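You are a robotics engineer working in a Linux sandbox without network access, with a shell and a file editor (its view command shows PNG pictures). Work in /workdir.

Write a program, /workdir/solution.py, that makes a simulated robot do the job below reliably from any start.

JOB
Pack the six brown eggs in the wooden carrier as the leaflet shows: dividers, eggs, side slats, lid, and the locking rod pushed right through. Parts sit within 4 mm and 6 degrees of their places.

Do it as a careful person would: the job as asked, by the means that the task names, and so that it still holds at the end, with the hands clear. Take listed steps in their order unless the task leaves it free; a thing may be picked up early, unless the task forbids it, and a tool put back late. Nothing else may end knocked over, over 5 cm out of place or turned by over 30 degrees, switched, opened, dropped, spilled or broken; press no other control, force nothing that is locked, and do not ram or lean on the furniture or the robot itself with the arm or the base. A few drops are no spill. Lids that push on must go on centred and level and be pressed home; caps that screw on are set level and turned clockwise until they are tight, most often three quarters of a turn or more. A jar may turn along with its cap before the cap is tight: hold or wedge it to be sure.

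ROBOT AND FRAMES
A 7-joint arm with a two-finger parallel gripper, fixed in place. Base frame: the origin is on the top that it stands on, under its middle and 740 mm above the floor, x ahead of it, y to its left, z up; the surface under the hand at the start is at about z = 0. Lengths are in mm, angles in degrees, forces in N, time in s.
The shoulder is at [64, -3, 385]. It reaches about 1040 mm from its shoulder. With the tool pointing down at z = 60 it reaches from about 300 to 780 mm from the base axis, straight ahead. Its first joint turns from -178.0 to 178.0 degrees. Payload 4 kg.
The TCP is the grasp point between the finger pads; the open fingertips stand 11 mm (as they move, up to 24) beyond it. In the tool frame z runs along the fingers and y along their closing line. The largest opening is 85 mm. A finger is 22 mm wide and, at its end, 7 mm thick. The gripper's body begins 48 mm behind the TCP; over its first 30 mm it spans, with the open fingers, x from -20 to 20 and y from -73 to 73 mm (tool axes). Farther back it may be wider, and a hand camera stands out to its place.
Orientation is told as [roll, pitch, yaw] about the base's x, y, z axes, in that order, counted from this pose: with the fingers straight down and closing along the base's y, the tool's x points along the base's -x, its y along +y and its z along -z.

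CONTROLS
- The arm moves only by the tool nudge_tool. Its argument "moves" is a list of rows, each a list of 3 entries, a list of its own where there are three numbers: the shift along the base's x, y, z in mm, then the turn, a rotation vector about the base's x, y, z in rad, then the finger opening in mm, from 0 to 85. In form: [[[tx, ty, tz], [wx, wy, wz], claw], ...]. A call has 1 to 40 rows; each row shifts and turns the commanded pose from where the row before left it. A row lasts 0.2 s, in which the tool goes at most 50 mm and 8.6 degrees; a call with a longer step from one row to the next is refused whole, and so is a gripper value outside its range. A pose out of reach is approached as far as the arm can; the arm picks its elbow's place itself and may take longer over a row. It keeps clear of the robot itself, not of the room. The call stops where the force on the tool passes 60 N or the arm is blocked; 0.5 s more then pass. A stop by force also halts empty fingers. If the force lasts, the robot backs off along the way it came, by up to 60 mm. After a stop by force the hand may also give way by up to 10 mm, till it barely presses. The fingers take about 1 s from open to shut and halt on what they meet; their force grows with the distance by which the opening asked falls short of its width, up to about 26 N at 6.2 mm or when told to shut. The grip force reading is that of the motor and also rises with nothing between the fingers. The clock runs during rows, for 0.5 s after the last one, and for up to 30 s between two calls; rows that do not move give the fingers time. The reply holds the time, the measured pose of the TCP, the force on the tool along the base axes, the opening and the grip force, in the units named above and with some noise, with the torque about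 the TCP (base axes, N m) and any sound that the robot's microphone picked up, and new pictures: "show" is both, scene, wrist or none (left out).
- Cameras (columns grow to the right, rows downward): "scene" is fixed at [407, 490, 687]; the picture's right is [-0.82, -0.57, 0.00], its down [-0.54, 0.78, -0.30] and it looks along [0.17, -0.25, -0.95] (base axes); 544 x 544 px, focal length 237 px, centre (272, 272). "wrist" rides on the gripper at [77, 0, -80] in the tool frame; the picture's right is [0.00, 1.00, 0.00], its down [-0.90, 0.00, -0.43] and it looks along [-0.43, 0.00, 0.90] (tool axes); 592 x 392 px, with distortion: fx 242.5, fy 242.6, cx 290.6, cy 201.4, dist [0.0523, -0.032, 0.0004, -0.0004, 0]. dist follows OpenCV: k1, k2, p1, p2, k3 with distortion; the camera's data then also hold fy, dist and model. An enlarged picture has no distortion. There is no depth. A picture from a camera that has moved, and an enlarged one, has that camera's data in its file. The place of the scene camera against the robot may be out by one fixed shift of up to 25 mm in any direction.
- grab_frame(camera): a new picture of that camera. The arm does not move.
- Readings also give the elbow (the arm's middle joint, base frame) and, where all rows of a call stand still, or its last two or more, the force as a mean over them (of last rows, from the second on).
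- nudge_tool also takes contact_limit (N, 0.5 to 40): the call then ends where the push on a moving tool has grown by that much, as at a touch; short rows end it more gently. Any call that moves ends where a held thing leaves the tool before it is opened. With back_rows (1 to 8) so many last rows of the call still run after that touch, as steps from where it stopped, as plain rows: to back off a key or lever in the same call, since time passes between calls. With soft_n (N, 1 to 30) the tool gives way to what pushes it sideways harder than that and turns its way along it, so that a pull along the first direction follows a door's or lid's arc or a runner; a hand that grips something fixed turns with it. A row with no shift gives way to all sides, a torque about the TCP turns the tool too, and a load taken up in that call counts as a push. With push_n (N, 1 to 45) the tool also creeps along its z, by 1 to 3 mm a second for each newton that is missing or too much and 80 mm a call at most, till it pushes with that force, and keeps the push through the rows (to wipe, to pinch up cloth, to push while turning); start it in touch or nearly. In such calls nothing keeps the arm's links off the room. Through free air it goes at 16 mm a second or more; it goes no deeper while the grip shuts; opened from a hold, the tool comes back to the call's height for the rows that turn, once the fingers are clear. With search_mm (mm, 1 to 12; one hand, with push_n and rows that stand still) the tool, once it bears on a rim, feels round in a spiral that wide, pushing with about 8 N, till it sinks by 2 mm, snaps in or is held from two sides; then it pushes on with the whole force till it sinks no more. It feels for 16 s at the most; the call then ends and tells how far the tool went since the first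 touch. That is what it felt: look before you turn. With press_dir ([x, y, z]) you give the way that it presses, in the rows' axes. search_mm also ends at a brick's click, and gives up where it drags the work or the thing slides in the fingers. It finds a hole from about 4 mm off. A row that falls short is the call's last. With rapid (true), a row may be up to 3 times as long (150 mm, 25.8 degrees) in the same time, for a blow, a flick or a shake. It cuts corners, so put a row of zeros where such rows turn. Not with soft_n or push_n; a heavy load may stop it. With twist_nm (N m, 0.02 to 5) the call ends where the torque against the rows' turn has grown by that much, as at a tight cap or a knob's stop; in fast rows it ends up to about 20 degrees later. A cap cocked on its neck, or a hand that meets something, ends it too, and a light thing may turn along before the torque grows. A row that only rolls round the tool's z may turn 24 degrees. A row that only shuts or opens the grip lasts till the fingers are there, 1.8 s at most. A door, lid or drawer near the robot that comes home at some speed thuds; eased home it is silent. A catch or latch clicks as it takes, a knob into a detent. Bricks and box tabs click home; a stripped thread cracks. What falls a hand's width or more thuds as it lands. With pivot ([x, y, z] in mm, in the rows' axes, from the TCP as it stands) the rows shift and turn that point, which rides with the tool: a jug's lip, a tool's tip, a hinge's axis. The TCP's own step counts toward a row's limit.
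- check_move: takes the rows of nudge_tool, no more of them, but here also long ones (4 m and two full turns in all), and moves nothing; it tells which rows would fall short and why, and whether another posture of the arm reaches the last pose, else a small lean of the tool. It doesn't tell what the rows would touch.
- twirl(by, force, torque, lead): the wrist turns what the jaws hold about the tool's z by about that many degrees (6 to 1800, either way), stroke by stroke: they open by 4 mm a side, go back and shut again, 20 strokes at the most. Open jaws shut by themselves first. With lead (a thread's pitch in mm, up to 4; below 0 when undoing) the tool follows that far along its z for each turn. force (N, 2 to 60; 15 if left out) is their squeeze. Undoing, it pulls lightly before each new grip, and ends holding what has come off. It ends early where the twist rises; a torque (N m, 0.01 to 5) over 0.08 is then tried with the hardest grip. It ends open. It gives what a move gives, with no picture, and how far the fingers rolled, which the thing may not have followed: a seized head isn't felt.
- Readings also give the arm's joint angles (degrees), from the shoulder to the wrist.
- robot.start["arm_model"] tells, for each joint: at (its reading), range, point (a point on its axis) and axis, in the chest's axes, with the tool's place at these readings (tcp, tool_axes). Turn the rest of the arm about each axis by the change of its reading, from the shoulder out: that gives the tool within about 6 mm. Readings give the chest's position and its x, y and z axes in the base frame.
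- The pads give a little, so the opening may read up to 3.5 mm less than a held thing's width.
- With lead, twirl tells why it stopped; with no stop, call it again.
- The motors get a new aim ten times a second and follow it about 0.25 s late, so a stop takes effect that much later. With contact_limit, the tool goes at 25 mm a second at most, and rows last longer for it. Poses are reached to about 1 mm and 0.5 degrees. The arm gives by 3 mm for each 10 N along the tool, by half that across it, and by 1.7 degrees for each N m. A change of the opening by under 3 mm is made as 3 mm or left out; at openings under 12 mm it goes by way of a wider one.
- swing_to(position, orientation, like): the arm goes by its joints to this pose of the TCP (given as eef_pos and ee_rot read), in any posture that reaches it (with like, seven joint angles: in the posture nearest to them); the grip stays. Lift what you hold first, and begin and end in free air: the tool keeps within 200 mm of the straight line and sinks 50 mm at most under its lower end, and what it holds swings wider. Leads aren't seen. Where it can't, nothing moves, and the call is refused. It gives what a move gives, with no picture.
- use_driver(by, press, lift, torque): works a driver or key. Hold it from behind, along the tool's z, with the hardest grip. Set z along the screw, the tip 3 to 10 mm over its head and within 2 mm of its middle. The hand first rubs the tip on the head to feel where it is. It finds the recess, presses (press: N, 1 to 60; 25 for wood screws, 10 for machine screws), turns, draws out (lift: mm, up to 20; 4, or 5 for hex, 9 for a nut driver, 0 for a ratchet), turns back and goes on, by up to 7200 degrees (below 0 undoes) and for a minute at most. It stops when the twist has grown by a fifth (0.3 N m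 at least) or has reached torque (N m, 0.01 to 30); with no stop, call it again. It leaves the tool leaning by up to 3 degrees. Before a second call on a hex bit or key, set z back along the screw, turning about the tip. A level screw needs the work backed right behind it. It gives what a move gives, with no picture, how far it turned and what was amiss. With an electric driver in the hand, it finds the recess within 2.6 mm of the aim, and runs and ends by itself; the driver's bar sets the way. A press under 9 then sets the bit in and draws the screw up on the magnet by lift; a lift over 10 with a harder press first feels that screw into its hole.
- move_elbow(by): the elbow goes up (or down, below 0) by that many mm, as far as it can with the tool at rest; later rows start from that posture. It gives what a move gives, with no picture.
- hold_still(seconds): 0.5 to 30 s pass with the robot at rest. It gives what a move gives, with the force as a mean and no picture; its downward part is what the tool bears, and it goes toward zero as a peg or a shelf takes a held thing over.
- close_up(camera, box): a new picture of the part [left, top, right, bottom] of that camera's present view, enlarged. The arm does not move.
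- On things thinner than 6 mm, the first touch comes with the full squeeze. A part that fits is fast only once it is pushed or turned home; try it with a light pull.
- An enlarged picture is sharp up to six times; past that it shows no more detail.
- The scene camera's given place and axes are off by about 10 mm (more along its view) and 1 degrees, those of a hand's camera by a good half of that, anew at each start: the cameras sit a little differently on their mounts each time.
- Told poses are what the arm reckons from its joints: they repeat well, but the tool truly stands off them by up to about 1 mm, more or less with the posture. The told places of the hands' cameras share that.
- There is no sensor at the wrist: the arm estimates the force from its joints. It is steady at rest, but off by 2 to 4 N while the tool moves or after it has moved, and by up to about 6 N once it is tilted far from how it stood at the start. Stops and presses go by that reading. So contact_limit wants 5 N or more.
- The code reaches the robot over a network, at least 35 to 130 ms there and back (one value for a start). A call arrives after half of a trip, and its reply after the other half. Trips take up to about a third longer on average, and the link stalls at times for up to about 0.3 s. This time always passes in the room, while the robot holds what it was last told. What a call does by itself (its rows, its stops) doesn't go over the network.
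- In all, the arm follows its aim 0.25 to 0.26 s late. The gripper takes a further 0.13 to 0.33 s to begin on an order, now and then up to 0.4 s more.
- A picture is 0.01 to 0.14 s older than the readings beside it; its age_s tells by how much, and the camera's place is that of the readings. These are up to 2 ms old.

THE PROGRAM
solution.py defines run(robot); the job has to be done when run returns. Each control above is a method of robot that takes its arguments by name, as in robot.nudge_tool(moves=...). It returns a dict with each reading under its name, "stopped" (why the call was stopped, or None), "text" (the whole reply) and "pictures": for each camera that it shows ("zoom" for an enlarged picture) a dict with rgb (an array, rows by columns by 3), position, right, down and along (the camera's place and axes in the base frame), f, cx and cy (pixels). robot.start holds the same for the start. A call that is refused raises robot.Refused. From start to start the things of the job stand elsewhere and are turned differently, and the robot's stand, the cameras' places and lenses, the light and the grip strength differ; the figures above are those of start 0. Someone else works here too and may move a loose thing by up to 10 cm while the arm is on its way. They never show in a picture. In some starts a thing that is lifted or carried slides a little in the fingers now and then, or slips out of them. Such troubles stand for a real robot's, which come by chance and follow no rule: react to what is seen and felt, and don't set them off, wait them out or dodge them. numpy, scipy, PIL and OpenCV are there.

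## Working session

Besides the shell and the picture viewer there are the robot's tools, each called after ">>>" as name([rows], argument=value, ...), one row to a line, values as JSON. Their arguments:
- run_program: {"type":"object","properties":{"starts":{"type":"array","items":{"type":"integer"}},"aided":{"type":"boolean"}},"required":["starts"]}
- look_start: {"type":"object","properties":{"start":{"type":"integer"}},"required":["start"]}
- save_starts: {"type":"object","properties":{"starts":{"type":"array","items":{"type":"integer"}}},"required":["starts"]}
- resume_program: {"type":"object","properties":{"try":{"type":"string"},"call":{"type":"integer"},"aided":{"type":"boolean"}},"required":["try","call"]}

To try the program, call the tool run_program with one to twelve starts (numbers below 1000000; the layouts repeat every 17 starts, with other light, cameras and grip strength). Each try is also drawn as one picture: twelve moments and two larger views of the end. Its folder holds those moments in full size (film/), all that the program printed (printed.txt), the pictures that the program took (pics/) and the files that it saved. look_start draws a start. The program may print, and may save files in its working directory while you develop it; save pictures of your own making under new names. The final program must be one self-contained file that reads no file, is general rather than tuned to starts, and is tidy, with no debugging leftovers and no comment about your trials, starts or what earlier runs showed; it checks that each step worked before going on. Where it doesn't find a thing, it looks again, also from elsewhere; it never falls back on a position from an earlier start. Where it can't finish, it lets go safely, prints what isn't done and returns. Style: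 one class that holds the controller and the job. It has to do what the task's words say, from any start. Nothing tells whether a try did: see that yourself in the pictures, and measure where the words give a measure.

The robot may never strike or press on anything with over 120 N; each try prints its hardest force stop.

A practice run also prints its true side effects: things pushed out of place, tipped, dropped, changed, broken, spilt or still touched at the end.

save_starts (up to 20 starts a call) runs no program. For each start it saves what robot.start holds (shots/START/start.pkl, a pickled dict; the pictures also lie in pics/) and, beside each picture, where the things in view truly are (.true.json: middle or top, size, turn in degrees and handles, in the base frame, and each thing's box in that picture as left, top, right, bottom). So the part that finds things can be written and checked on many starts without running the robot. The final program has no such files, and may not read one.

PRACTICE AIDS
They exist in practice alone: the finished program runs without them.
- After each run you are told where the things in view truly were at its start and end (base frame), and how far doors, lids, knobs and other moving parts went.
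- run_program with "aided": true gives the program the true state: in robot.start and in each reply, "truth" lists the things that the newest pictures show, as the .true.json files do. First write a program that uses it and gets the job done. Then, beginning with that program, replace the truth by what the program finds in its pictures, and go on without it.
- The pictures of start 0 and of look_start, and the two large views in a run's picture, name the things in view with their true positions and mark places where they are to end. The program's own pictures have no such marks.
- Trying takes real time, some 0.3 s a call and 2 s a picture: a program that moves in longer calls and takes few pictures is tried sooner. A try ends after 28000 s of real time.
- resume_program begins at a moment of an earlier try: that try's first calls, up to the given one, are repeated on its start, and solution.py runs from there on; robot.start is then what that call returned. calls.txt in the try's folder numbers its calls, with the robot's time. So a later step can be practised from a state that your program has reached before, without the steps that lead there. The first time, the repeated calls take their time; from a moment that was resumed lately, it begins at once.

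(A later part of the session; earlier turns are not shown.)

```bash
cd /workdir && cat src/1_head.py src/2_motion.py
```

```text
"""Packs six eggs in the wooden carrier: dividers, eggs, side slats, lid and locking rod.

Poses are 4 x 4 matrices in the base frame, in mm. Each part is known by its shape, and is
located by fitting the edges of that shape to pictures of the hand camera.
"""
from contextlib import suppress
from itertools import chain, pairwise, product
from types import SimpleNamespace

import cv2
import numpy as np
from scipy.linalg import block_diag
from scipy.ndimage import maximum_filter, maximum_filter1d
from scipy.optimize import least_squares
from scipy.spatial.transform import Rotation

# Shapes as boxes (x0, x1, y0, y1, z0, z1), each mirrored in x and y; x runs along the part.
BOXES = {
    "carrier": [(-85, 85, -56.5, 56.5, 0, 12.1), (-85, 85, 56.5, 63.8, 0, 41),
                (85, 95, -70, 70, 0, 41), (85, 95, -56.95, 56.95, 41, 72.3),
                (90.8, 95, 56.95, 62.95, 41, 72.3), (85, 95, 62.95, 70, 41, 72.3),
                (85, 95, -20, 20, 72.3, 120), (85, 95, -11.7, 11.7, 120, 128),
                (80, 85, 2.5, 6.5, 12.1, 39)],
    "long": [(-84.5, 84.5, -2, 2, 2, 14), (-82.5, 82.5, -2, 2, 0, 2),
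             (31.5, 84.5, -2, 2, 14, 26), (33, 82.5, -2, 2, 26, 28),
             (-26.5, 26.5, -2, 2, 14, 26), (-25, 25, -2, 2, 26, 28)],
    "short": [(-55, 55, -2, 2, 14, 26), (-53, 53, -2, 2, 26, 28),
              (2.5, 55, -2, 2, 2, 14), (4, 53, -2, 2, 0, 2)],
    "slat": [(-90, 90, -2.5, 2.5, 0, 31)],
    "lid": [(-84.2, 84.2, -21.2, 21.2, 0, 6), (-100, 100, 21.2, 70, 0, 6),
            (-8, 8, -34.7, 34.7, 6, 30)],
    "rack": [(-50, 50, -100, 100, 0, 10), (32, 48, 3, 37, 10, 18),
             (32, 48, 43, 77, 10, 18), (32, 48, 83, 100, 10, 18)],
    "board": [(-110, 110, -70, 70, 0, 14)],
    "egg": [(-20.8, 20.8, -11, 11, -17, 13), (-11, 11, -20.8, 20.8, -17, 13),
            (-16, 16, -16, 16, -23, 20), (-9, 9, -9, 9, -28, 28)],
    "rod": [(-91, 115, -6, 6, -6, 6), (-115, -91, -12, 12, -12, 12)],
    "rod rest": [(-80, 80, -20, 20, 0, 6), (62, 76, -19, 19, 6, 22), (62, 76, 7, 19, 22, 29)],
    "stand": [(-122, 122, -180, 180, 78, 101)],
}
# Each plate's least tilt of the hand and the place of the grip along it.
PLATES = {"long": (12, 3), "short": (22, -15), "slat": (0, 8)}
DIVIDERS, GREEN = ("long", "short"), ("slat", "lid")
NAMES = {"carrier": "carrier", "board": "egg board", "long": "long divider", "short": "short divider", "egg": "egg",
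         "slat": "side slat", "lid": "lid", "rod": "locking rod"}
COUNTS = {"carrier": 1, "rack": 1, "board": 1, "long": 1, "short": 2, "egg": 6, "slat": 2, "lid": 1, "rod": 1}
LEAST_EVIDENCE = {"carrier": 0.5, "rack": 0.53, "board": 0.53, "long": 0.55, "short": 0.55, "egg": 0.55,
                  "slat": 0.55, "lid": 0.5, "rod": 0.6}
# How a thing may lie: the height of its middle, its pitch and roll. The first is how it is laid out.
FALLEN_PLATE = [(4, 0, 90), (22, 0, 90), (46, 0, 90), (75, 0, 90), (40, -24, 90), (40, 24, 90),
                (22, 0, 45), (22, 0, -45), (55, 0, 0)]
RESTS = {"carrier": [(64, 0, 0)], "rack": [(9, 0, 0)], "board": [(7, 0, 0)],
         "long": [(24, 0, 0)] + FALLEN_PLATE, "short": [(24, 0, 0)] + FALLEN_PLATE,
         "slat": [(25.5, 0, 0)] + FALLEN_PLATE, "egg": [(37, 0, 0), (21, 90, 0), (33, 90, 0), (58, 90, 0)],
         "lid": [(15, 0, 0), (50, 0, 0), (87, 0, 0), (130, 0, 0)], "rod": [(28, 0, 0), (9, 2, 0), (88, 0, 0)]}
# To a camera that is not calibrated yet, the carrier may seem to stand higher or lower.
SEEMING_RESTS = [(height, 0, 0) for height in range(28, 101, 9)]
# What the parts are laid out on, and their places there.
HOLDERS = {"long": "rack", "short": "rack", "slat": "rack", "egg": "board"}
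PLACES = {"rack": [(0, y, 10) for y in range(-80, 81, 40)],
          "board": [(x, y, 37) for x in (-75, 0, 75) for y in (-37.5, 37.5)]}
CELLS = [(x, y) for x in (-57.85, 0.0, 57.85) for y in (-28.85, 28.85)]
FLOOR_Z, CELL_WALL_Z, END_WALL_Z, POST_Z, BORE_Z = 12.1, 41.0, 72.3, 128.0, 110.55
KNOB = np.linspace((-111, 0, 0), (-95, 0, 0), 15)
CUP_RADIUS, BORE_RADIUS = 12.45, 6.7
NOTCH_X, GROOVE_Y = 29.0, 59.95
EGG_RADIUS, EGG_HALF, EGG_TAPER, EGG_SEAT_Z, MOST_LEAN = 20.8, 28.0, 0.11, 34.7, 6.0

HAND_DOWN = np.diag([1.0, -1.0, -1.0])
READING_ZERO = np.diag([-1.0, 1.0, -1.0])
# Heights of the TCP that clear the carrier, and the leaflet on its stand.
TRAVEL_Z, SEARCH_Z, SWING_Z = 195.0, 315.0, 370.0
OPEN, ROD_OPENING = 85.0, 25.0
MOST_MISHAPS = 18


class EggPacker:
    """The robot's controller and the packing job. A step that fails raises RuntimeError."""

    def __init__(self, robot):
        self.robot = robot
        self.blocks = self.mishaps = 0
        self.measure_arm(robot.start)
        self.uncalibrate()
        self.read(robot.start)
        self.command = self.tool.copy()
        self.claw = OPEN
        self.views = robot.start["pictures"]
        self.mount = self.inv(self.tool) @ self.told_camera(self.views["wrist"])
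        self.shapes = {kind: self.make_shape(kind) for kind in BOXES}
        self.hand_points = {}
        self.stand = self.thing("stand", self.pose((0, 55, 0)))
        self.things = [self.stand]
        self.held = None
        self.tiles = []
        self.egg_trim = np.zeros(2)
        self.egg_lean = 3.5

    # ---------------------------------------------------------------- geometry

    @staticmethod
    def pose(position=(0, 0, 0), yaw=0.0, pitch=0.0, roll=0.0):
        out = np.eye(4)
        out[:3, :3] = Rotation.from_euler("ZYX", [yaw, pitch, roll], degrees=True).as_matrix()
        out[:3, 3] = position
        return out

    @staticmethod
    def twist(six):
        """The pose of a shift (mm) and a rotation vector (degrees)."""
        out = np.eye(4)
        out[:3, :3] = Rotation.from_rotvec(six[3:], degrees=True).as_matrix()
        out[:3, 3] = six[:3]
        return out

    @staticmethod
    def turn_of(pose):
        return Rotation.from_matrix(pose[:3, :3]).as_rotvec(degrees=True)

    @staticmethod
    def yaw_of(pose):
        return float(np.degrees(np.arctan2(pose[1, 0], pose[0, 0])))

    @staticmethod
    def lean_of(pose):
        return float(np.degrees(np.arccos(np.clip(pose[2, 2], -1, 1))))

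    @staticmethod
    def inv(pose):
        return np.linalg.inv(pose)

    @staticmethod
    def apply(pose, points):
        return np.asarray(points, float) @ pose[:3, :3].T + pose[:3, 3]

    @staticmethod
    def wrap(angle, period=360.0):
        return (angle + period / 2) % period - period / 2

    def difference(self, start, end):
        """The shift and turn, in start's axes, that lead from start to end."""
        change = self.inv(start) @ end
        return np.array([*change[:3, 3], *self.turn_of(change)])

    def raised(self, pose, by):
        return self.pose((0, 0, by)) @ pose

    def backed(self, tool, by):
        return tool @ self.pose((0, 0, -by))

    def turned(self, pose, turn, about):
        """The pose turned by a rotation vector (degrees) about a point."""
        return self.twist([*about, *turn]) @ self.pose(-np.asarray(about)) @ pose

    @staticmethod
    def turn_between(first, second):
        """The least turn (degrees) that lays one direction on another."""
        return Rotation.align_vectors([second], [first])[0].as_rotvec(degrees=True)

    def hand(self, position, heading, tilt=0.0, roll=0.0):
        """A tool pose: the camera's side faces heading, and the fingers swing that way by tilt."""
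        out = self.pose(position, heading, -tilt, roll)
        out[:3, :3] = out[:3, :3] @ HAND_DOWN
        return out

    # ------------------------------------------------------------------ shapes

    @staticmethod
    def thing(kind, pose):
        """A thing of the scene. Once it is packed, seat is its pose in the carrier."""
        return SimpleNamespace(kind=kind, pose=pose, seat=None)

    def corners_of(self, thing):
        return self.apply(thing.pose, self.shapes[thing.kind].corners)

    def middle_of(self, thing):
        return self.apply(thing.pose, self.shapes[thing.kind].middle)

    @staticmethod
    def mirrored(rows, in_x=True):
        boxes = {(*sorted((sx * x0, sx * x1)), *sorted((sy * y0, sy * y1)), z0, z1)
                 for x0, x1, y0, y1, z0, z1 in rows
                 for sx in ((1, -1) if in_x else (1,)) for sy in (1, -1)}
        return np.array(sorted(boxes), float).reshape(-1, 3, 2)

    @staticmethod
    def box_distance(boxes, points):
        """How far each point is from the nearest box; below 0 inside one."""
        gap = np.maximum(boxes[None, :, :, 0] - points[:, None], points[:, None] - boxes[None, :, :, 1])
        return (np.linalg.norm(np.maximum(gap, 0), axis=2) + np.minimum(gap.max(2), 0)).min(1)

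    @staticmethod
    def behind(boxes, points, eye, margin):
        """Which points the boxes, grown by margin, hide from the eye."""
        ray = (eye - points + 1e-7)[:, None]
        first = (boxes[None, :, :, 0] - margin - points[:, None]) / ray
        second = (boxes[None, :, :, 1] + margin - points[:, None]) / ray
        enter, leave = np.minimum(first, second).max(2), np.maximum(first, second).min(2)
        return ((leave > np.maximum(enter, 0)) & (enter < 1)).any(1)

    @staticmethod
    def circle(centre, radius, axis, count=20):
        angle = (np.arange(count)[:, None] + 0.5) * 2 * np.pi / count
        u, v = np.eye(3)[(axis + 1) % 3], np.eye(3)[(axis + 2) % 3]
        return np.hstack([centre + radius * (np.cos(angle) * u + np.sin(angle) * v),
                          np.cos(angle) * v - np.sin(angle) * u])

    def box_edges(self, boxes, spacing):
        """Rows of point and direction along the outer edges of a union of boxes."""
        rows = []
        for low, high in boxes.transpose(0, 2, 1):
            for axis in range(3):
                count = max(3, int((high - low)[axis] / spacing))
                grid = np.meshgrid((np.arange(count) + 0.7) / (count + 0.4), (0, 1), (0, 1), indexing="ij")
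                shares = np.roll(np.array(grid).T.reshape(-1, 3), axis, 1)
                rows.append(np.hstack([low + shares * (high - low), 0 * shares + np.eye(3)[axis]]))
        rows = np.vstack(rows)
        u, v = np.roll(rows[:, 3:], 1, 1), np.roll(rows[:, 3:], 2, 1)
        filled = sum(self.box_distance(boxes, rows[:, :3] + 0.05 * (a * u + b * v)) < 0
                     for a in (1, -1) for b in (1, -1))
        return rows[filled == 1]

    def make_shape(self, kind):
        """A kind's boxes, its edges, the corners and middle of its bounds, and points inside its body."""
        boxes = self.mirrored(BOXES[kind], in_x=kind != "rod")
        edges = [self.box_edges(boxes, 4.0)]
        if kind == "carrier":
            edges += [self.circle((x, y, FLOOR_Z), CUP_RADIUS, 2) for x, y in CELLS]
            edges += [self.circle((x, 0, BORE_Z), BORE_RADIUS, 0) for x in (-95, -85, 85, 95)]
        low, high = boxes[:, :, 0].min(0), boxes[:, :, 1].max(0)
        random = np.random.default_rng(0)
        cloud = random.uniform(low, high, (5000, 3))
        return SimpleNamespace(boxes=boxes, edges=random.permutation(np.vstack(edges)), high=high,
                               corners=np.array(list(product(*zip(low, high)))), middle=(low + high) / 2,
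                               body=cloud[self.box_distance(boxes, cloud) < (-5 if kind == "egg" else -1.5)][:200])

    @staticmethod
    def limb(height, radius, slope, eye):
        """The outline of a body turned about z, as seen from the eye."""
        cosine = (radius + slope * (eye[2] - height)) / max(np.hypot(*eye[:2]), 1e-6)
        rows = []
        for side in (1, -1):
            angle = np.arctan2(eye[1], eye[0]) + side * np.arccos(np.clip(cosine, -1, 1))
            points = np.column_stack([radius * np.cos(angle), radius * np.sin(angle), height])
            along = np.cross(np.column_stack([np.cos(angle), np.sin(angle), -slope]), eye - points)
            rows.append(np.hstack([points, along / np.linalg.norm(along, axis=1)[:, None]])[abs(cosine) < 1])
        return np.vstack(rows)

    def rod_outline(self, eye):
        x = np.arange(-109.5, 115, 3.0)
        radius = np.where(x < -91, 12.0, np.interp(x, [109, 115], [6, 4]))
        sides = self.limb(x, radius, np.where(x > 109, -1 / 3, 0), np.roll(eye, -1))
        rows = [sides[:, [2, 0, 1, 5, 3, 4]]]
        for place, size, facing in ((115, 4, 1), (-91, 12, 1), (-115, 9.3, -1)):
            rim = self.circle((place, 0, 0), size, 0, 28)
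            near_side = rim[:, 1:3] @ eye[1:] > size ** 2
            rows.append(rim[near_side | (facing * (eye[0] - place) > 0)])
        return np.vstack(rows)

    @staticmethod
    def egg_outline(eye, count=72):
        def surface(unit):
            bulge = EGG_RADIUS * (1 - EGG_TAPER * unit[..., 2:])
            return np.concatenate([bulge * unit[..., :2], EGG_HALF * unit[..., 2:]], axis=-1)

        ahead = eye / np.linalg.norm(eye)
        u, v = np.linalg.svd(ahead[None])[2][1:]
        around = np.linspace(0, 2 * np.pi, count, endpoint=False)[:, None, None]
        rise = np.linspace(-0.7, 0.9, 65)[None, :, None]
        outward = np.cos(around) * u + np.sin(around) * v
        stretch = np.array([EGG_RADIUS, EGG_RADIUS, EGG_HALF])
        unit = (np.cos(rise) * outward + np.sin(rise) * ahead) / stretch
        points = surface(unit / np.linalg.norm(unit, axis=2, keepdims=True))
        spread = (points * outward).sum(2) / ((eye - points) @ ahead)
        rim = points[np.arange(count), spread.argmax(1)]
        along = np.roll(rim, 1, 0) - np.roll(rim, -1, 0)
        return np.hstack([rim, along / np.linalg.norm(along, axis=1)[:, None]])

    def outline(self, kind, eye, most=2000, rim=False):
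        """The edges of a shape that an eye, given in the shape's own frame, can see; or only those of its rim."""
        if kind == "egg":
            return self.egg_outline(eye)
        if kind == "rod":
            return self.rod_outline(eye)
        shape = self.shapes[kind]
        edges = shape.edges[:most]
        edges = edges[~self.behind(shape.boxes, edges[:, :3], eye, -0.02)]
        if rim or kind in GREEN:
            return edges[~self.behind(shape.boxes, edges[:, :3], 2 * edges[:, :3] - eye, -0.02)]
        return edges

    @staticmethod
    def tip_length(opening):
        """How far the fingertips stand beyond the TCP."""
        return 11 + 0.93 * (np.sqrt(57.15 ** 2 - (opening / 2 - 4.9) ** 2) - 43.0)

    def hand_boxes(self, opening):
        half, tip = opening / 2, self.tip_length(opening)
        return self.mirrored([
            (-11, 11, half, half + 7.5, tip - 18, tip), (-11, 11, half, half + 14, tip - 34, tip - 18),
            (-14, 14, half, half + 34, tip - 46, tip - 34), (-20, 20, half, half + 40, -48, tip - 46),
            (-20, 20, -45, 45, -78, -48), (-14, 14, 45, min(65 + half / 3, 74), -78, -48),
            (-38, 38, -38, 38, -170, -78), (-48, 48, -48, 48, -330, -170),
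            (-58, -38, -15, 15, -122, -72),
            (65, 100, -13, 13, -109, -74), (38, 85, -46, 46, -170, -138)], in_x=False)

    def gap(self, points, without=None):
        """The least distance, up to 20 mm, between these points and the known things."""
        least = 20.0
        for thing in self.things:
            shape, local = self.shapes[thing.kind], self.apply(self.inv(thing.pose), points)
            near = (np.abs(local - shape.middle) < shape.high - shape.middle + max(least, 0)).all(1)
            if thing is not without and near.any():
                least = min(least, self.box_distance(shape.boxes, local[near]).min())
        return least

    def clearance(self, tool, opening, without=None):
        """The least distance between the hand at that pose and the table or a known thing."""
        opening = round(opening)
        if opening not in self.hand_points:
            boxes = self.hand_boxes(opening)
            grid = np.vstack([list(product(*[np.linspace(*ends, int(np.ptp(ends) / 9) + 2) for ends in box]))
                              for box in boxes])
            skin = grid[self.box_distance(boxes, grid) > -0.1]
            self.hand_points[opening] = np.vstack([self.box_edges(boxes, 4.0)[:, :3], skin])
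        points = self.apply(tool, self.hand_points[opening])
        return min(points[:, 2].min(), self.gap(points, without))

    # ------------------------------------------------------------------ motion

    def measure_arm(self, start):
        model = start["arm_model"]
        joints = np.array(model["point"]) + start["chest position"]
        self.shoulder = np.array([*joints[0, :2], joints[1, 2]])
        self.hand_length = np.linalg.norm(np.array(model["tcp"]) - model["point"][5])
        self.joint_limits = np.array(model["range"])[:, 1]
        self.joint_model = list(zip(joints, np.array(model["axis"], float), model["at"]))
        self.links = upper, fore = np.linalg.norm(joints[[3, 5]] - joints[[1, 3]], axis=1)
        folded = np.sqrt(upper ** 2 + fore ** 2 + 2 * upper * fore * np.cos(np.radians(self.joint_limits[3])))
        self.wrist_range = (folded + 10, upper + fore - 14)

    def told_pose(self, position, angles):
        tool = self.pose(position, *angles[::-1])
        tool[:3, :3] = tool[:3, :3] @ READING_ZERO
        return tool

    def joint_motions(self, joints):
        """For each joint at these readings, the shift and turn that one degree more of it gives to the hand."""
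        arm, rows = np.eye(4), []
        for (point, axis, zero), angle in zip(self.joint_model, joints):
            direction = arm[:3, :3] @ axis
            rows.append([*np.radians(np.cross(self.apply(arm, point), direction)), *direction])
            arm = arm @ self.turned(np.eye(4), axis * (angle - zero), point)
        return np.array(rows)

    def arm_error(self, joints):
        """The change that leads from the tool's told pose to its true one, at these joint readings."""
        return self.twist(self.joint_fix @ self.joint_motions(joints))

    def read(self, reply):
        self.joints = np.array(reply["joint angles"], float)
        self.arm_fix = self.arm_error(self.joints)
        self.tool = self.arm_fix @ self.told_pose(reply["eef_pos"], reply["ee_rot"])
        self.width, self.squeeze = float(reply["width"]), float(reply["grasp_force"])
        self.stopped = reply["stopped"]
        self.blocks += "blocked" in str(self.stopped)

    def wrist_of(self, tool):
        return tool[:3, 3] - self.hand_length * tool[:3, 2] - self.shoulder

    def bearing_of(self, point):
        return float(np.degrees(np.arctan2(point[1] - self.shoulder[1], point[0] - self.shoulder[0])))

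    def arm_coordinates(self, tool):
        """The wrist's bearing and radius, the TCP's height, and the hand's heading, tilt and roll."""
        wrist = self.wrist_of(tool)
        bearing = np.degrees(np.arctan2(wrist[1], wrist[0]))
        heading, pitch, roll = Rotation.from_matrix(tool[:3, :3] @ HAND_DOWN).as_euler("ZYX", degrees=True)
        return np.array([bearing, np.hypot(*wrist[:2]), tool[2, 3],
                         bearing + self.wrap(heading - bearing), -pitch, roll])

    def from_arm_coordinates(self, coordinates):
        bearing, radius, height, *angles = coordinates
        tool = self.hand((0, 0, height), *angles)
        outward = np.array([np.cos(np.radians(bearing)), np.sin(np.radians(bearing))])
        tool[:2, 3] = self.shoulder[:2] + radius * outward + self.hand_length * tool[:2, 2]
        return tool

    def posture(self, tool):
        """The joint angles that give this pose with the elbow up and the wrist least twisted."""
        wrist, (upper, fore) = self.wrist_of(tool), self.links
        span, bearing = np.linalg.norm(wrist), np.arctan2(wrist[1], wrist[0])
        elbow = np.arccos(np.clip((span ** 2 - upper ** 2 - fore ** 2) / (2 * upper * fore), -1, 1))
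        shoulder = np.arccos(wrist[2] / span) - np.arctan2(fore * np.sin(elbow), upper + fore * np.cos(elbow))
        forearm = Rotation.from_euler("ZY", [bearing, shoulder + elbow])
        first, bend, last = (forearm.inv() * Rotation.from_matrix(tool[:3, :3])).as_euler("ZYZ", degrees=True)
        wrists = self.wrap(np.array([(-first, bend, 180 - last), (180 - first, -bend, -last)]))
        strain = np.abs(wrists[:, 0] - self.joints[4] / 3) + 1000 * (np.abs(wrists[:, ::2]).max(1) > 150)
        return np.array([*np.degrees([bearing, shoulder, 0, elbow]), *wrists[strain.argmin()]])

    def reachable(self, tool):
        joints = self.posture(tool)
        within_limits = joints[1] > -2 and (np.abs(joints) < self.joint_limits - (25, 10, 0, 0, 25, 5, 25)).all()
        return within_limits and self.wrist_range[0] < np.linalg.norm(self.wrist_of(tool)) < self.wrist_range[1]

    def free(self, tool, opening, part, room=0.5):
        """Whether the hand has reach and room at that pose, and on its way in."""
        return (self.reachable(tool) and self.reachable(self.raised(tool, 35))
                and all(self.clearance(self.backed(tool, by), opening, part) > room for by in (0, 30)))

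    def send(self, poses, **options):
        """Commands the poses, a row each. Tells whether the arm went all the way."""
        for first in range(0, len(poses), 40):
            rows, (aim, *way) = [], self.inv(self.arm_fix) @ [self.command, *poses[first:first + 40]]
            for pose in way:
                # The robot rounds each row, so the rest is carried on to the next.
                shift = (pose[:3, 3] - aim[:3, 3]).round(1)
                turn = np.radians(self.turn_of(pose @ self.inv(aim))).round(3)
                rows.append([shift.tolist(), turn.tolist(), float(self.claw)])
                aim = self.pose(shift) @ self.turned(aim, np.degrees(turn), aim[:3, 3])
            self.read(self.robot.nudge_tool(moves=rows, **options))
            self.command = self.arm_fix @ aim
            if self.stopped or np.linalg.norm(self.tool[:3, 3] - self.command[:3, 3]) > 6:
                self.command = self.tool.copy()
                return False
        return True

    def line(self, start, end, step):
        shift, turn = end[:3, 3] - start[:3, 3], self.turn_of(self.inv(start) @ end)
        count = int(max(np.linalg.norm(shift) / step, np.linalg.norm(turn) / 6)) + 1
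        return [self.pose(shift * share) @ start @ self.twist([0, 0, 0, *(turn * share)])
                for share in np.arange(1, count + 1) / count]

    def arc(self, start, end):
        """Stations on a way round the robot's base, so close that the tool hardly sags between them."""
        first, last = self.arm_coordinates(start), self.arm_coordinates(end)
        poses = [self.from_arm_coordinates(first + share * (last - first)) for share in np.linspace(0, 1, 25)]
        swept = np.abs(np.diff([self.posture(pose)[:6] for pose in poses], axis=0)).max(1).cumsum()
        stations = np.searchsorted(swept, np.linspace(0, swept[-1], int(swept[-1] / 25) + 2)[1:-1])
        return [poses[k + 1] for k in np.unique(stations)] + [end]

    def move(self, target, step=20.0, **options):
        return self.send(self.line(self.command, target, step) + [target], **options)

    def reach(self, target, step=20.0, **options):
        """Moves to a pose that has to be reached. An arm that was pressing on something needs a second go."""
        for _ in range(2):
            if self.send(self.line(self.command, target, step) + [target] * 2, **options):
                return
            if self.stopped:
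                break
        raise RuntimeError(f"the arm did not get to {target[:3, 3].round()} ({self.stopped})")

    def ease_down(self, depth, sway):
        """Lowers the tool until it touches, swaying to and fro over the first few millimetres."""
        way = [self.pose(np.sin(k * np.pi / 4) * sway - (0, 0, k / 4)) @ self.command for k in range(25)]
        self.send(way + self.line(way[-1], self.raised(way[0], -depth), 4), contact_limit=9)

    def swing_like(self, target, joints):
        aim = self.inv(self.arm_error(joints)) @ target
        position = aim[:3, 3].round(1)
        angles = Rotation.from_matrix(aim[:3, :3] @ READING_ZERO).as_euler("xyz", degrees=True).round(1)
        self.read(self.robot.swing_to(position=position.tolist(), orientation=angles.tolist(), like=joints.tolist()))
        self.command = self.tool.copy() if self.stopped else self.arm_fix @ self.told_pose(position, angles)
        return not self.stopped

    def turn_wrist_over(self, twist):
        """Twists the forearm to that angle with the hand in line with it, which hardly moves a held thing."""
        rise = TRAVEL_Z + 50 + self.hand_length - (self.shoulder + self.wrist_of(self.command))[2]
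        high = self.within_reach(self.raised(self.command, rise))
        arm = self.posture(high)[:4]
        forearm = self.pose(yaw=arm[0], pitch=arm[1] + arm[3])[:3, 2]
        straight = self.turned(high, self.turn_between(high[:3, 2], forearm), self.shoulder + self.wrist_of(high))
        return self.move(high) and all(
            self.swing_like(straight, np.array([*arm, angle, 0, self.wrap(self.joints[4] + self.joints[6] - angle)]))
            for angle in (self.joints[4], twist))

    def raise_elbow(self):
        """Brings up an elbow that has drifted aside, by steps that hardly move the tool."""
        with suppress(self.robot.Refused):
            for _ in range(4):
                if abs(self.joints[2]) > 25:
                    step = (self.posture(self.command) - self.joints) * (1, 1, 1, 1, 0, 0, 0) * 25 / abs(self.joints[2])
                    if not self.swing_like(self.command, self.joints + step):
                        return False
        return True

    def swing(self, target):
        """Goes to a pose in free air by the joints, which keeps the elbow up and clear of the room."""
        if self.held and not self.raise_elbow():
            return False
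        joints = self.posture(target)
        with suppress(self.robot.Refused):
            return self.swing_like(target, joints)
        with suppress(self.robot.Refused):
            if abs(joints[4] - self.joints[4]) > 90:
                return self.turn_wrist_over(joints[4]) and self.swing_like(target, joints)
        return self.move(target)

    def within_reach(self, tool):
        """The pose, moved toward the robot as the arm's length demands, or away so that it does not lean back."""
        coordinates, rise, (upper, fore) = self.arm_coordinates(tool), self.wrist_of(tool)[2], self.links
        nearest, farthest = np.square(self.wrist_range) - rise ** 2
        limits = max(nearest, fore ** 2 - (rise - upper) ** 2), farthest
        coordinates[1] = np.clip(coordinates[1], *np.sqrt(np.maximum(limits, 0)))
        return self.from_arm_coordinates(coordinates)

    def overhead(self, tool, height):
        """The pose raised to at least that height, or more if the hand lies on its side."""
        rise = height + 80 * max(0.0, 2 * abs(tool[2, 1]) - 1) - tool[2, 3]
        return self.within_reach(self.raised(tool, rise)) if rise > 1 else tool

    def travel(self, target):
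        """Goes up, across and down to the target; to or from a search, high enough to clear what is not known."""
        start, end = self.overhead(self.command, TRAVEL_Z), self.overhead(target, TRAVEL_Z)
        corners = [start, end]
        if max(start[2, 3], end[2, 3]) > SEARCH_Z - 10:
            corners[1:1] = self.overhead(start, SEARCH_Z - 10), self.overhead(end, SEARCH_Z - 10)
        stations = (pose for here, there in pairwise(corners) if here is not there for pose in self.arc(here, there))
        if not ((start is self.command or self.move(start)) and all(map(self.swing, stations))):
            raise RuntimeError(f"the arm was stopped on its way ({self.stopped})")
        if end is not target:
            self.reach(target)

    def grip(self, opening):
        self.claw = opening
        self.send([self.command] * 3)

    def grip_gently(self):
        """Shuts the fingers by steps, until they hold an egg firmly but not hard enough to crack it."""
        while self.claw > 24 and self.width - self.claw < (7 if self.squeeze < 17 else 2.5):
            self.grip(self.claw - 3.1)

    def settle(self, target, points, tolerance, tries=14):
        """Approaches the target anew until points that ride with the tool are where they should be.

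        The tolerance is in mm along the hand's heading, across it, and upward.
        """
        axes = self.pose(yaw=self.yaw_of(target))[:3, :3]
        wanted = self.apply(target, points)
        aim = target
        self.move(aim, 10)
        for attempt in range(tries):
            error = (self.apply(self.tool, points) - wanted) @ axes / tolerance
            if np.abs(error).max() < 1 + 0.04 * attempt:
                break
            turn = self.turn_of(self.inv(self.tool) @ target)
            askew = np.abs(error - error.mean(0)).max() > 0.6
            shift = -axes @ (error.mean(0) * tolerance)
            aim = self.pose(0.35 * shift) @ aim @ self.twist([0, 0, 0, *(0.35 * turn * askew)])
            side = (-1) ** attempt * (1.2 + 0.13 * (attempt % 5))
            away = self.pose((side, side, 1.3)) @ aim @ self.twist([0, 0, 0, 0, 0, 0.7 * side * askew])
            self.send([away, aim, aim])
        return (self.apply(self.tool, points) - wanted) @ axes
```

```bash
cd /workdir && sed -n 1,420p src/5_job.py
```

```text
    # ---------------------------------------------------------------- handling

    def refine(self, thing, shots, spread, span, least=0.45):
        """Fits a thing to the pictures and keeps the result if enough of its edges were found."""
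        pose, support = self.fit(thing, shots, spread, span)
        if support >= least:
            thing.pose = pose
        return support >= least

    def set_carrier(self, pose):
        self.carrier.pose = pose
        for thing in self.things:
            if thing.seat is not None:
                thing.pose = pose @ thing.seat

    def see_carrier(self, shots, play=4):
        """Measures the carrier, and tells whether it was seen.

        Half of its edges still fit when it has slid along one of its sides, so a poor fit is tried from nearby too.
        """
        known, spread = self.carrier.pose, (play, play, 0.3, 0.03, 0.03, play / 5)
        pose, support = self.fit(self.carrier, shots, spread, 1.5 * play)
        seen, fits = support >= 0.45, []
        for by, way in product((-24, -18, -12, -6, 6, 12, 18, 24), np.eye(3)[:2]) if support < 0.62 else ():
            self.set_carrier(known @ self.pose(by * way))
            fits.append(self.fit(self.carrier, shots, (4, 4, 0.3, 0.03, 0.03, 2), 6))
        other, better = max(fits, key=lambda each: each[1], default=(None, 0))
        if better > max(0.6, support + 0.1):
            pose, seen = other, True
        self.set_carrier(self.pose((*pose[:2, 3], 0), self.yaw_of(pose)) if seen else known)
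        return seen

    def study_carrier(self):
        """Finds the carrier, with its x pointing away from the robot, and calibrates both cameras on it."""
        sides = [(-45, 330, 5, 0), (-135, 260, -5, 0), (-160, 260, -5, 0), (-90, 240, 15, 120), (-90, 250, 20, 0),
                 (-90, 240, 15, -120), (0, 350, 10, 0), (45, 260, 0, 0), (0, 250, 25, 0), (0, 200, 15, 0)]
        last_seen = []
        for attempt in range(5):
            self.carrier = self.find("carrier", last_seen)
            bearing = self.bearing_of(self.carrier.pose[:3, 3])
            yaw = bearing + self.wrap(self.yaw_of(self.carrier.pose) - bearing, 180)
            self.set_carrier(self.pose((*self.carrier.pose[:2, 3], 0), yaw))
            if self.calibrate([self.look_at(self.carrier, yaw + turn, *view) for turn, *view in sides]):
                self.travel(self.from_arm_coordinates((bearing - 25 * attempt, 300, 340, bearing, 0, 0)))
                measured = self.carrier.pose
                seen = self.calibrate_scene() and self.see_carrier([self.look_at(self.carrier, yaw, 250)], 1)
                if seen and self.farthest_shift(self.carrier, measured) < 4:
                    return
            last_seen = [self.middle_of(self.carrier)]
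            self.forget([self.carrier])
            self.uncalibrate()
        raise RuntimeError("the cameras could not be calibrated on the carrier")

    def find_carrier(self):
        """Finds the carrier again after it has been moved; by its lid, once that is on."""
        packed = [self.carrier] + [thing for thing in self.things if thing.seat is not None]
        mark = next((thing for thing in packed if thing.kind == "lid"), self.carrier)
        self.forget(packed)
        try:
            found = self.find(mark.kind, [self.middle_of(mark)])
        finally:
            self.things += packed
        self.forget([found])
        yaw = self.yaw_of(self.carrier.pose)
        yaw += self.wrap(self.yaw_of(found.pose) - yaw, 180)
        self.set_carrier(self.pose((*found.pose[:2, 3], 0), yaw))

    def check_carrier(self):
        """Looks whether the carrier still stands where it did, and else finds it again."""
        shots = [self.look_at(self.carrier, self.yaw_of(self.carrier.pose), 280), self.scene_shot(self.carrier)]
        if not self.see_carrier(shots, 8):
            self.find_carrier()

    def resting_spread(self, part, play):
        """The spread for a part that may have been pushed about on what it rests on."""
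        upright = np.abs(part.pose[2, :3]) > 0.7
        return (*np.where(upright, 0.5, play), *np.where(upright, play / 2, 0.1))

    def approach(self, part, grasp, opening, spread=None):
        """Comes near a part in two stages, measuring it at each. grasp is the tool's pose in the part's frame."""
        self.grip(opening)
        for above, go in ((100, self.travel), (20, self.reach)):
            tool = self.backed(part.pose @ grasp, 30)
            go(self.within_reach(self.raised(tool, above)))
            shot = self.shoot(self.corners_of(part))
            if not self.refine(part, [shot], spread or self.resting_spread(part, 4), 2 + above / 16):
                raise RuntimeError("it is no longer where it was")

    def take(self, part, tool, thickness):
        """Comes down on a part from just above it and grips it."""
        opening = self.claw
        self.settle(self.backed(tool, 22), [(0, 0, 42)], (1, 0.4, 0.8))
        self.move(self.backed(self.command, -22), 8, contact_limit=10)
        if np.linalg.norm((self.tool - tool)[:3, 3]) > 3.5:
            raise RuntimeError("the fingers met something on their way to it")
        if part.kind == "egg" or self.lean_of(part.pose) > 45:
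            self.settle(tool, [(0, 0, 20)], (0.8, 0.3, 0.5))
        if part.kind in PLATES and thickness > 20 and self.depth_beside(part, tool) < 2:
            self.feel_ground(part)
        if part.kind == "egg":
            self.grip(thickness - 6)
            self.grip_gently()
        else:
            self.grip(max(0.0, thickness - 9))
        if not max(2.0, thickness - 4.5) < self.width < 1.15 * thickness + 2:
            self.grip(opening)
            raise RuntimeError("the fingers missed it")
        part.in_hand, part.origin, self.held = self.inv(self.tool) @ part.pose, part.pose, part
        self.square_held()

    def depth_beside(self, plate, tool):
        """How far the fingertips reach past the middle plane of a plate that lies between them edge to edge."""
        tips = [(side, 0, self.tip_length(self.width)) for side in (-11, 11)]
        return (self.apply(self.inv(plate.pose) @ tool, tips)[:, 1] * np.sign(plate.pose[:3, 1] @ tool[:3, 2])).max()

    def feel_ground(self, plate):
        """Lowers the fingertips to the ground beside a flat plate, which also tells how high the plate lies."""
        if not self.move(self.backed(self.command, -9), 0.6, contact_limit=6):
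            self.move(self.backed(self.command, 0.3))
            plate.pose = self.raised(plate.pose, 2 - self.depth_beside(plate, self.tool))

    def holding(self):
        return self.held is not None and self.width > self.claw + 1.5

    def square_held(self):
        """The pads centre what they hold, and lay its faces along their own."""
        part = self.held
        if part.kind != "egg":
            across = part.in_hand[:3, np.abs(part.in_hand[1, :3]).argmax()]
            part.in_hand = self.turned(part.in_hand, self.turn_between(across, (0, np.sign(across[1]), 0)), (0, 0, 15))
        part.in_hand[1, 3] -= self.apply(part.in_hand, self.shapes[part.kind].middle)[1]

    def lift(self, by):
        self.reach(self.raised(self.command, by), 8)

    def let_go(self, opening):
        if self.held:
            self.held.pose = self.tool @ self.held.in_hand
        self.held = None
        self.grip(opening)
        self.move(self.backed(self.command, 40), 10)

    def farthest_shift(self, part, pose):
        corners = self.shapes[part.kind].corners
        return np.linalg.norm(self.apply(pose, corners) - self.apply(part.pose, corners), axis=1).max()

    def edge_on(self, tool):
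        """Whether the scene camera lies in the plane of the finger pads, and so cannot see a thin part slide."""
        ray = tool[:3, 3] - self.views["scene"]["position"]
        return self.held.kind in (*PLATES, "rod") and abs(ray @ tool[:3, 1]) < 0.22 * np.linalg.norm(ray)

    def held_shots(self, zoom):
        """Pictures of these points of the held part, of the carrier, and of the whole part."""
        part = self.held
        if not self.holding():
            raise RuntimeError("it has slipped from the fingers")
        self.square_held()
        return [self.shoot(self.apply(self.tool @ part.in_hand, zoom)),
                self.shoot(self.corners_of(self.carrier), "scene" if part.kind == "rod" else "wrist"),
                self.scene_shot(part)]

    def shows_carrier(self, shot):
        """Whether enough of the carrier is in the picture and not hidden by the hand."""
        return len(self.visible_edges(self.carrier, self.carrier.pose, shot)) > 40

    def see_held(self, zoom):
        """Measures the carrier and the held part anew. Tells whether either has moved."""
        part = self.held
        if part.kind == "egg":
            self.grip_gently()
        shots = self.held_shots(zoom)
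        if part.kind == "rod":
            if self.shows_carrier(shots[1]):
                self.see_carrier(shots)
        elif not self.see_carrier(shots):
            self.find_carrier()
            return True
        before = part.pose
        if not self.edge_on(self.tool):
            across = np.abs(part.in_hand[1, :3]) > 0.7
            between_pads = (*np.where(across, 0.3, 12), *np.where(across, 10, 0.05))
            spread = (3, 1, 3, 8, 8, 0.01) if part.kind == "egg" else between_pads
            unmoved = self.fit(part, shots, (0.5, 0.5, 0.5, 0.2, 0.2, 0.2), 1.6)[1]
            pose, support = self.fit(part, shots, spread, 1.3 * max(spread[:3]))
            if max(support, unmoved) < 0.4:
                raise RuntimeError("it is not to be seen in the hand")
            clearer = support > unmoved + (0.06 if part.kind == "rod" else 0)
            if part.kind == "egg" or clearer and self.farthest_shift(part, pose) > 2.5:
                part.pose = pose
        if part.kind in PLATES:
            self.refine(part, shots[:2], (4, 0.3, 0.05, 0.02, 0.02, 0.02), 5, 0.3)
        elif part.kind == "lid":
            self.refine(part, shots[:2], (1, 1, 0.5, 0.5, 0.5, 0.3), 3, 0.3)
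        elif part.kind == "rod":
            # The edge of a post that hides the tip would be taken for the tip.
            tip = self.apply(part.pose, [(x, 0, 0) for x in (109, 115, 121, 127)])
            clear = [shot for shot in shots if (self.unhidden(shot, tip, part) == self.in_picture(shot, tip)).all()]
            self.refine(part, clear, (8, 0.3, 0.1, 0.01, 0.1, 0.05), 10, 0.3)
        part.in_hand = self.inv(self.tool) @ part.pose
        return self.farthest_shift(part, before) > (5 if part.kind == "egg" else 2.5)

    def over(self, seat, by=0.0):
        """The tool pose that holds the part so far above a seat in the carrier."""
        return self.raised(self.carrier.pose @ seat @ self.inv(self.held.in_hand), by)

    def bring(self, seat, by, zoom):
        """Carries the held part to hover above its seat, until it is seen to lie still in the fingers."""
        for _ in range(6):
            if np.linalg.norm((self.over(seat, by) - self.tool)[:3, 3]) > 40 or self.edge_on(self.tool):
                high = self.overhead(self.over(seat), TRAVEL_Z)
                turns = [self.turned(high, (0, 0, turn), high[:3, 3]) for turn in (0, 25, -25, 45, -45)]
                shown = next((tool for tool in turns if self.reachable(tool) and not self.edge_on(tool)), turns[0])
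                self.travel(shown)
                if self.see_held(zoom):
                    continue
                if shown is not turns[0]:
                    self.travel(high)
            seated = self.over(seat, 3)
            if not self.reachable(seated) or self.clearance(seated, self.width, self.held) < 0.5:
                raise RuntimeError("it lies too far askew in the fingers")
            self.reach(self.over(seat, by), contact_limit=10)
            if not self.see_held(zoom):
                return
        raise RuntimeError("it keeps sliding in the fingers")

    def is_seated(self, part, seat):
        """Whether a part lies in its seat, either way round."""
        place = self.carrier.pose @ seat
        if part.kind == "egg":
            return np.linalg.norm((part.pose - place)[:3, 3]) < 3.5 and self.lean_of(part.pose) < self.egg_lean
        return min(self.farthest_shift(part, place @ self.pose(yaw=turn)) for turn in (0, 180)) < 4

    def check_seated(self, part, seat):
        """Looks whether a part that has been let go lies in its seat."""
        shots = [self.look_at(self.carrier, self.yaw_of(self.tool), 250), self.scene_shot(self.carrier)]
        self.see_carrier(shots)
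        part.pose = self.carrier.pose @ seat
        if not self.refine(part, shots, (3, 3, 3, 1, 1, 1), 4) or not self.is_seated(part, seat):
            raise RuntimeError("it is not in its place")

    # ------------------------------------------------------------------ plates

    def plate_grasps(self, plate, seat):
        """The grips on a plate's upper edge that leave room for the hand at its seat, the best first."""
        tilt, offset = PLATES[plate.kind]
        half, _, height = self.shapes[plate.kind].high
        options = sorted(product(range(-21, 31, 3), range(-54, 55, 6)), key=lambda o: abs(o[0] - 1) + abs(o[1]) * 2)
        grasps = [self.backed(self.hand((offset + shift, 0, height - 17), 0, tilt + lean), self.tip_length(4))
                  for lean, shift in options if abs(offset + shift) < half - 12]
        return [grasp for grasp in grasps if self.free(self.carrier.pose @ seat @ grasp, 5, plate)]

    def plate_hold(self, plate, pose, grasps):
        """The first of the grips to be had on a plate at that pose, with the pose turned to suit it; else None."""
        if pose[2, 2] <= -0.1:
            return None
        holds = ((pose @ self.pose(yaw=turn), grasp) for grasp in grasps for turn in (0, 180))
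        return next((hold for hold in holds if self.free(hold[0] @ hold[1], 24, plate, 1.5)), None)

    def fallen_plate_grips(self, plate, pose):
        """The grips, each with its width, for which there is room on a fallen plate at that pose."""
        shape = self.shapes[plate.kind]
        places = [along for along in (0, 15, -15, 30, -30, 45, -45, 70, -70) if abs(along) < shape.high[0] - 9]
        options = product((0, -10, 10, -20, 20), (7, -1), places, (90, -90, 180, 0), (0, 180))
        for tilt, depth, along, roll, heading in options:
            width = shape.high[2] if roll % 180 else 4.5
            tips = self.pose(shape.middle, roll=roll) @ self.hand((along, 0, abs(tilt) / 5.3 - depth), heading, tilt)
            grasp = self.backed(tips, self.tip_length(width))
            if (pose @ grasp)[2, 2] < -0.5 and self.free(pose @ grasp, width + 7, plate, 1.5):
                yield grasp, width

    def flat_at(self, plate, point):
        """The plate's pose if it lay level on its face, with its middle at that point."""
        level = self.pose(point, self.yaw_of(plate.pose), 0, np.copysign(90, plate.pose[2, 1]))
        return level @ self.pose(-self.shapes[plate.kind].middle)

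    def laid_flat(self, plate, shift):
        """How a plate would lie, flat on what is under it, after that shift."""
        shape, point = self.shapes[plate.kind], self.middle_of(plate) + shift
        for point[2] in np.arange(shape.high[1], point[2] + 12)[::-1]:
            if self.gap(self.apply(self.flat_at(plate, point), shape.body), plate) < 2.5:
                break
        return self.flat_at(plate, point)

    def drag(self, plate):
        """Draws a fallen plate to where there is room to grip it, with the fingertips pressing lightly on it."""
        shape, yaw = self.shapes[plate.kind], self.yaw_of(plate.pose)
        above = self.apply(self.raised(plate.pose, 6), shape.body)
        shifts = [length * self.pose(yaw=yaw + turn)[:3, 0]
                  for length in (12, 25, 38, 55, 80) for turn in range(0, 360, 45)]
        shifts = [each for each in shifts if all(self.gap(above + k * each / 8, plate) > -0.5 for k in range(2, 9))]
        useful = (each for each in shifts if any(self.fallen_plate_grips(plate, self.laid_flat(plate, each))))
        outward = self.pose(yaw=self.bearing_of(self.middle_of(plate)))[:3, 0]
        roomy = sorted(shifts, key=lambda each: -self.gap(above + each, plate) - each @ outward / 5)
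        for shift in chain(useful, roomy):
            for tilt, along, turn in product((0, -15, 15, -30), (0, 15, -15, 30, -30), (90, -90, 0, 180)):
                tips = self.hand(self.apply(plate.pose, shape.middle + (along, 0, 0)), yaw + turn, tilt)
                tool = self.raised(self.backed(tips, self.tip_length(20)), 4 + abs(tilt) / 5)
                if all(self.free(self.pose(share * shift) @ tool, 20, plate, 0) for share in (0, 0.5, 1)):
                    self.grip(20)
                    self.travel(self.raised(tool, 30))
                    self.move(self.raised(tool, -4), 2, contact_limit=6)
                    self.move(self.pose(shift * (1 + 4 / np.linalg.norm(shift))) @ self.command, 1.5, push_n=7)
                    self.move(self.raised(self.command, 40))
                    return

    def lay_on_post(self, plate, grasps):
        """Lays a fallen plate on top of a post of the carrier, where the fingers can get at its faces."""
        middle, (x, y, height) = self.shapes[plate.kind].middle, self.middle_of(plate)
        if height < 4.5:
            plate.pose = self.flat_at(plate, (x, y, self.shapes[plate.kind].high[1]))
        elif abs(plate.pose[2, 2]) < 0.2:
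            level = self.pose(middle, roll=np.degrees(np.arctan(plate.pose[2, 2] / plate.pose[2, 1])))
            plate.pose = plate.pose @ level @ self.pose(-middle)
        side = self.bearing_of(self.carrier.pose[:3, 3]) - self.yaw_of(self.carrier.pose)
        rests = [self.pose((x, 0, POST_Z + 2.2), side + turn, 0, 90) @ self.pose(-middle)
                 for turn in (-25, -10, -40, 5, -55) for x in (90, -90)]
        seats = [rest @ self.pose(yaw=turn) for rest in rests
                 if self.plate_hold(plate, self.carrier.pose @ rest, grasps) for turn in (0, 180)]
        plan = next(((grasp, width, seat) for grasp, width in self.fallen_plate_grips(plate, plate.pose)
                     for seat in seats if self.free(self.carrier.pose @ seat @ grasp, width + 7, plate, 0)), None)
        if plan is None:
            self.drag(plate)
            raise RuntimeError("it lay where the fingers could not get at it")
        grasp, width, seat = plan
        self.approach(plate, grasp, width + 7)
        try:
            self.take(plate, plate.pose @ grasp, width)
        except RuntimeError:
            self.let_go(width + 7)
            self.drag(plate)
            raise
        self.lift(40)
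        self.bring(seat, 10, self.shapes[plate.kind].corners)
        self.settle(self.over(seat, 3), [self.apply(plate.in_hand, middle)], (0.7, 0.7, 0.7))
        self.move(self.raised(self.command, -4), 1, contact_limit=8)
        self.let_go(width + 7)
        plate.pose = self.carrier.pose @ seat
        shot = self.look_at(plate, self.yaw_of(self.tool), 220)
        if not self.refine(plate, [shot], self.resting_spread(plate, 6), 8):
            raise RuntimeError("it did not stay on the post")

    def lead_inward(self):
        """Carries the held part straight toward the carrier for half the way; a swing would pass the table's edge."""
        high = self.overhead(self.command, TRAVEL_Z)
        way = (self.carrier.pose - high)[:3, 3] * (0.5, 0.5, 0)
        if np.linalg.norm(way) > 100 and self.reachable(self.pose(way) @ high):
            self.reach(high)
            self.reach(self.pose(way) @ high, 15)

    def place_plate(self, plate, seat):
        half, _, height = self.shapes[plate.kind].high
        if plate.kind == "slat" and self.lean_of(plate.pose) > 90:
            plate.pose = plate.pose @ self.pose((0, 0, height), roll=180)
        grasps = self.plate_grasps(plate, seat)
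        hold = self.plate_hold(plate, plate.pose, grasps)
        if hold is None:
            self.lay_on_post(plate, grasps)
            hold = self.plate_hold(plate, plate.pose, grasps)
        if hold is None:
            raise RuntimeError("it is out of reach")
        plate.pose, grasp = hold
        self.approach(plate, grasp, 24)
        self.take(plate, plate.pose @ grasp, 4.5)
        self.reach(self.pose(25 * plate.pose[2, 2] * plate.pose[:3, 2] + (0, 0, 15)) @ self.command, 8)
        self.lead_inward()
        zoom = [(25, 0, height), (half + 8, 0, height), (half + 8, 0, -10)]
        mouth = (END_WALL_Z if plate.kind == "slat" else CELL_WALL_Z) - seat[2, 3]
        for attempt in range(4):
            self.bring(seat, mouth + 8, zoom)
            if plate.kind == "slat":
                entered = self.enter_slat(seat, 0.4 + 0.45 * attempt) and not self.see_held(zoom)
                bottom = self.over(seat, -1)
            else:
                ends = self.apply(plate.in_hand, [(-half, 0, 0), (half, 0, 0)])
                self.settle(self.over(seat, mouth + 2), ends, (0.4, 0.3, 1))
                entered, bottom = True, self.raised(self.command, -mouth - 3.5)
            if entered:
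                self.move(bottom, 3, contact_limit=10)
                if self.tool[2, 3] < self.over(seat, 5)[2, 3]:
                    self.let_go(14)
                    return self.check_seated(plate, seat)
            self.lift(max(0, self.over(seat, mouth + 18)[2, 3] - self.command[2, 3]))
        raise RuntimeError("it does not go into its slots")

    def enter_slat(self, seat, sweep):
        """Eases the slat's square ends into their grooves: first the end that the camera sees, then the other."""
        def entering(depth, along, across, turn):
            end = self.pose((90 + along, across, END_WALL_Z - CELL_WALL_Z - depth), turn, 2)
            return self.over(seat @ end @ self.pose((-90, 0, 0)))

        start = entering(-2, -1.5, 0, 0)
        self.settle(start, self.apply(self.held.in_hand, [(-90, 0, 0), (90, 0, 0)]), (0.6, 0.4, 1))
        way = [entering(k / 7 - 1, -1.5, sweep * np.sin(k * np.pi / 4), 0) for k in range(37)]
        for k in range(51):
            along, turn = sweep * np.sin(k * np.pi / np.array([11, 5])) * (0.7, 0.8)
            way.append(entering(4.5 + k / 8, 0.5 + along, 0, turn))
        return self.send(way + self.line(way[-1], entering(13, 0, 0, 0), 1), contact_limit=14)

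    # -------------------------------------------------------------------- eggs

    def egg_grasp(self, egg, heading, tilt, roll=0.0):
        """The tool pose for a grip above the egg's waist, so that the fingertips stay over the walls of its cell."""
        height = 8.4 + 7 * np.sin(np.radians(abs(tilt))) + 18 * np.sin(np.radians(abs(roll)))
        tool = self.hand(self.apply(egg.pose, (0, 0, height)), heading, tilt, roll)
        return tool @ self.pose((tilt / 6, 0, -self.tip_length(41)))

    def upright_egg(self, egg, heading):
        """Sets the egg's x, which is free, to face that heading."""
        level = self.pose(egg.pose[:3, 3], heading)
        egg.pose = self.turned(level, self.turn_between((0, 0, 1), egg.pose[:3, 2]), level[:3, 3])

    def place_egg(self, egg, seat):
        cell = (self.carrier.pose @ seat)[:3, 3]
        if np.linalg.norm(egg.pose[:3, 3] - cell) > 8 or self.lean_of(egg.pose) > 25:
            self.fetch_egg(egg, seat)
        for _ in range(6):
            if not self.held:
                self.regrip_egg(egg)
            self.seat_egg(seat)
            released = egg.pose
```

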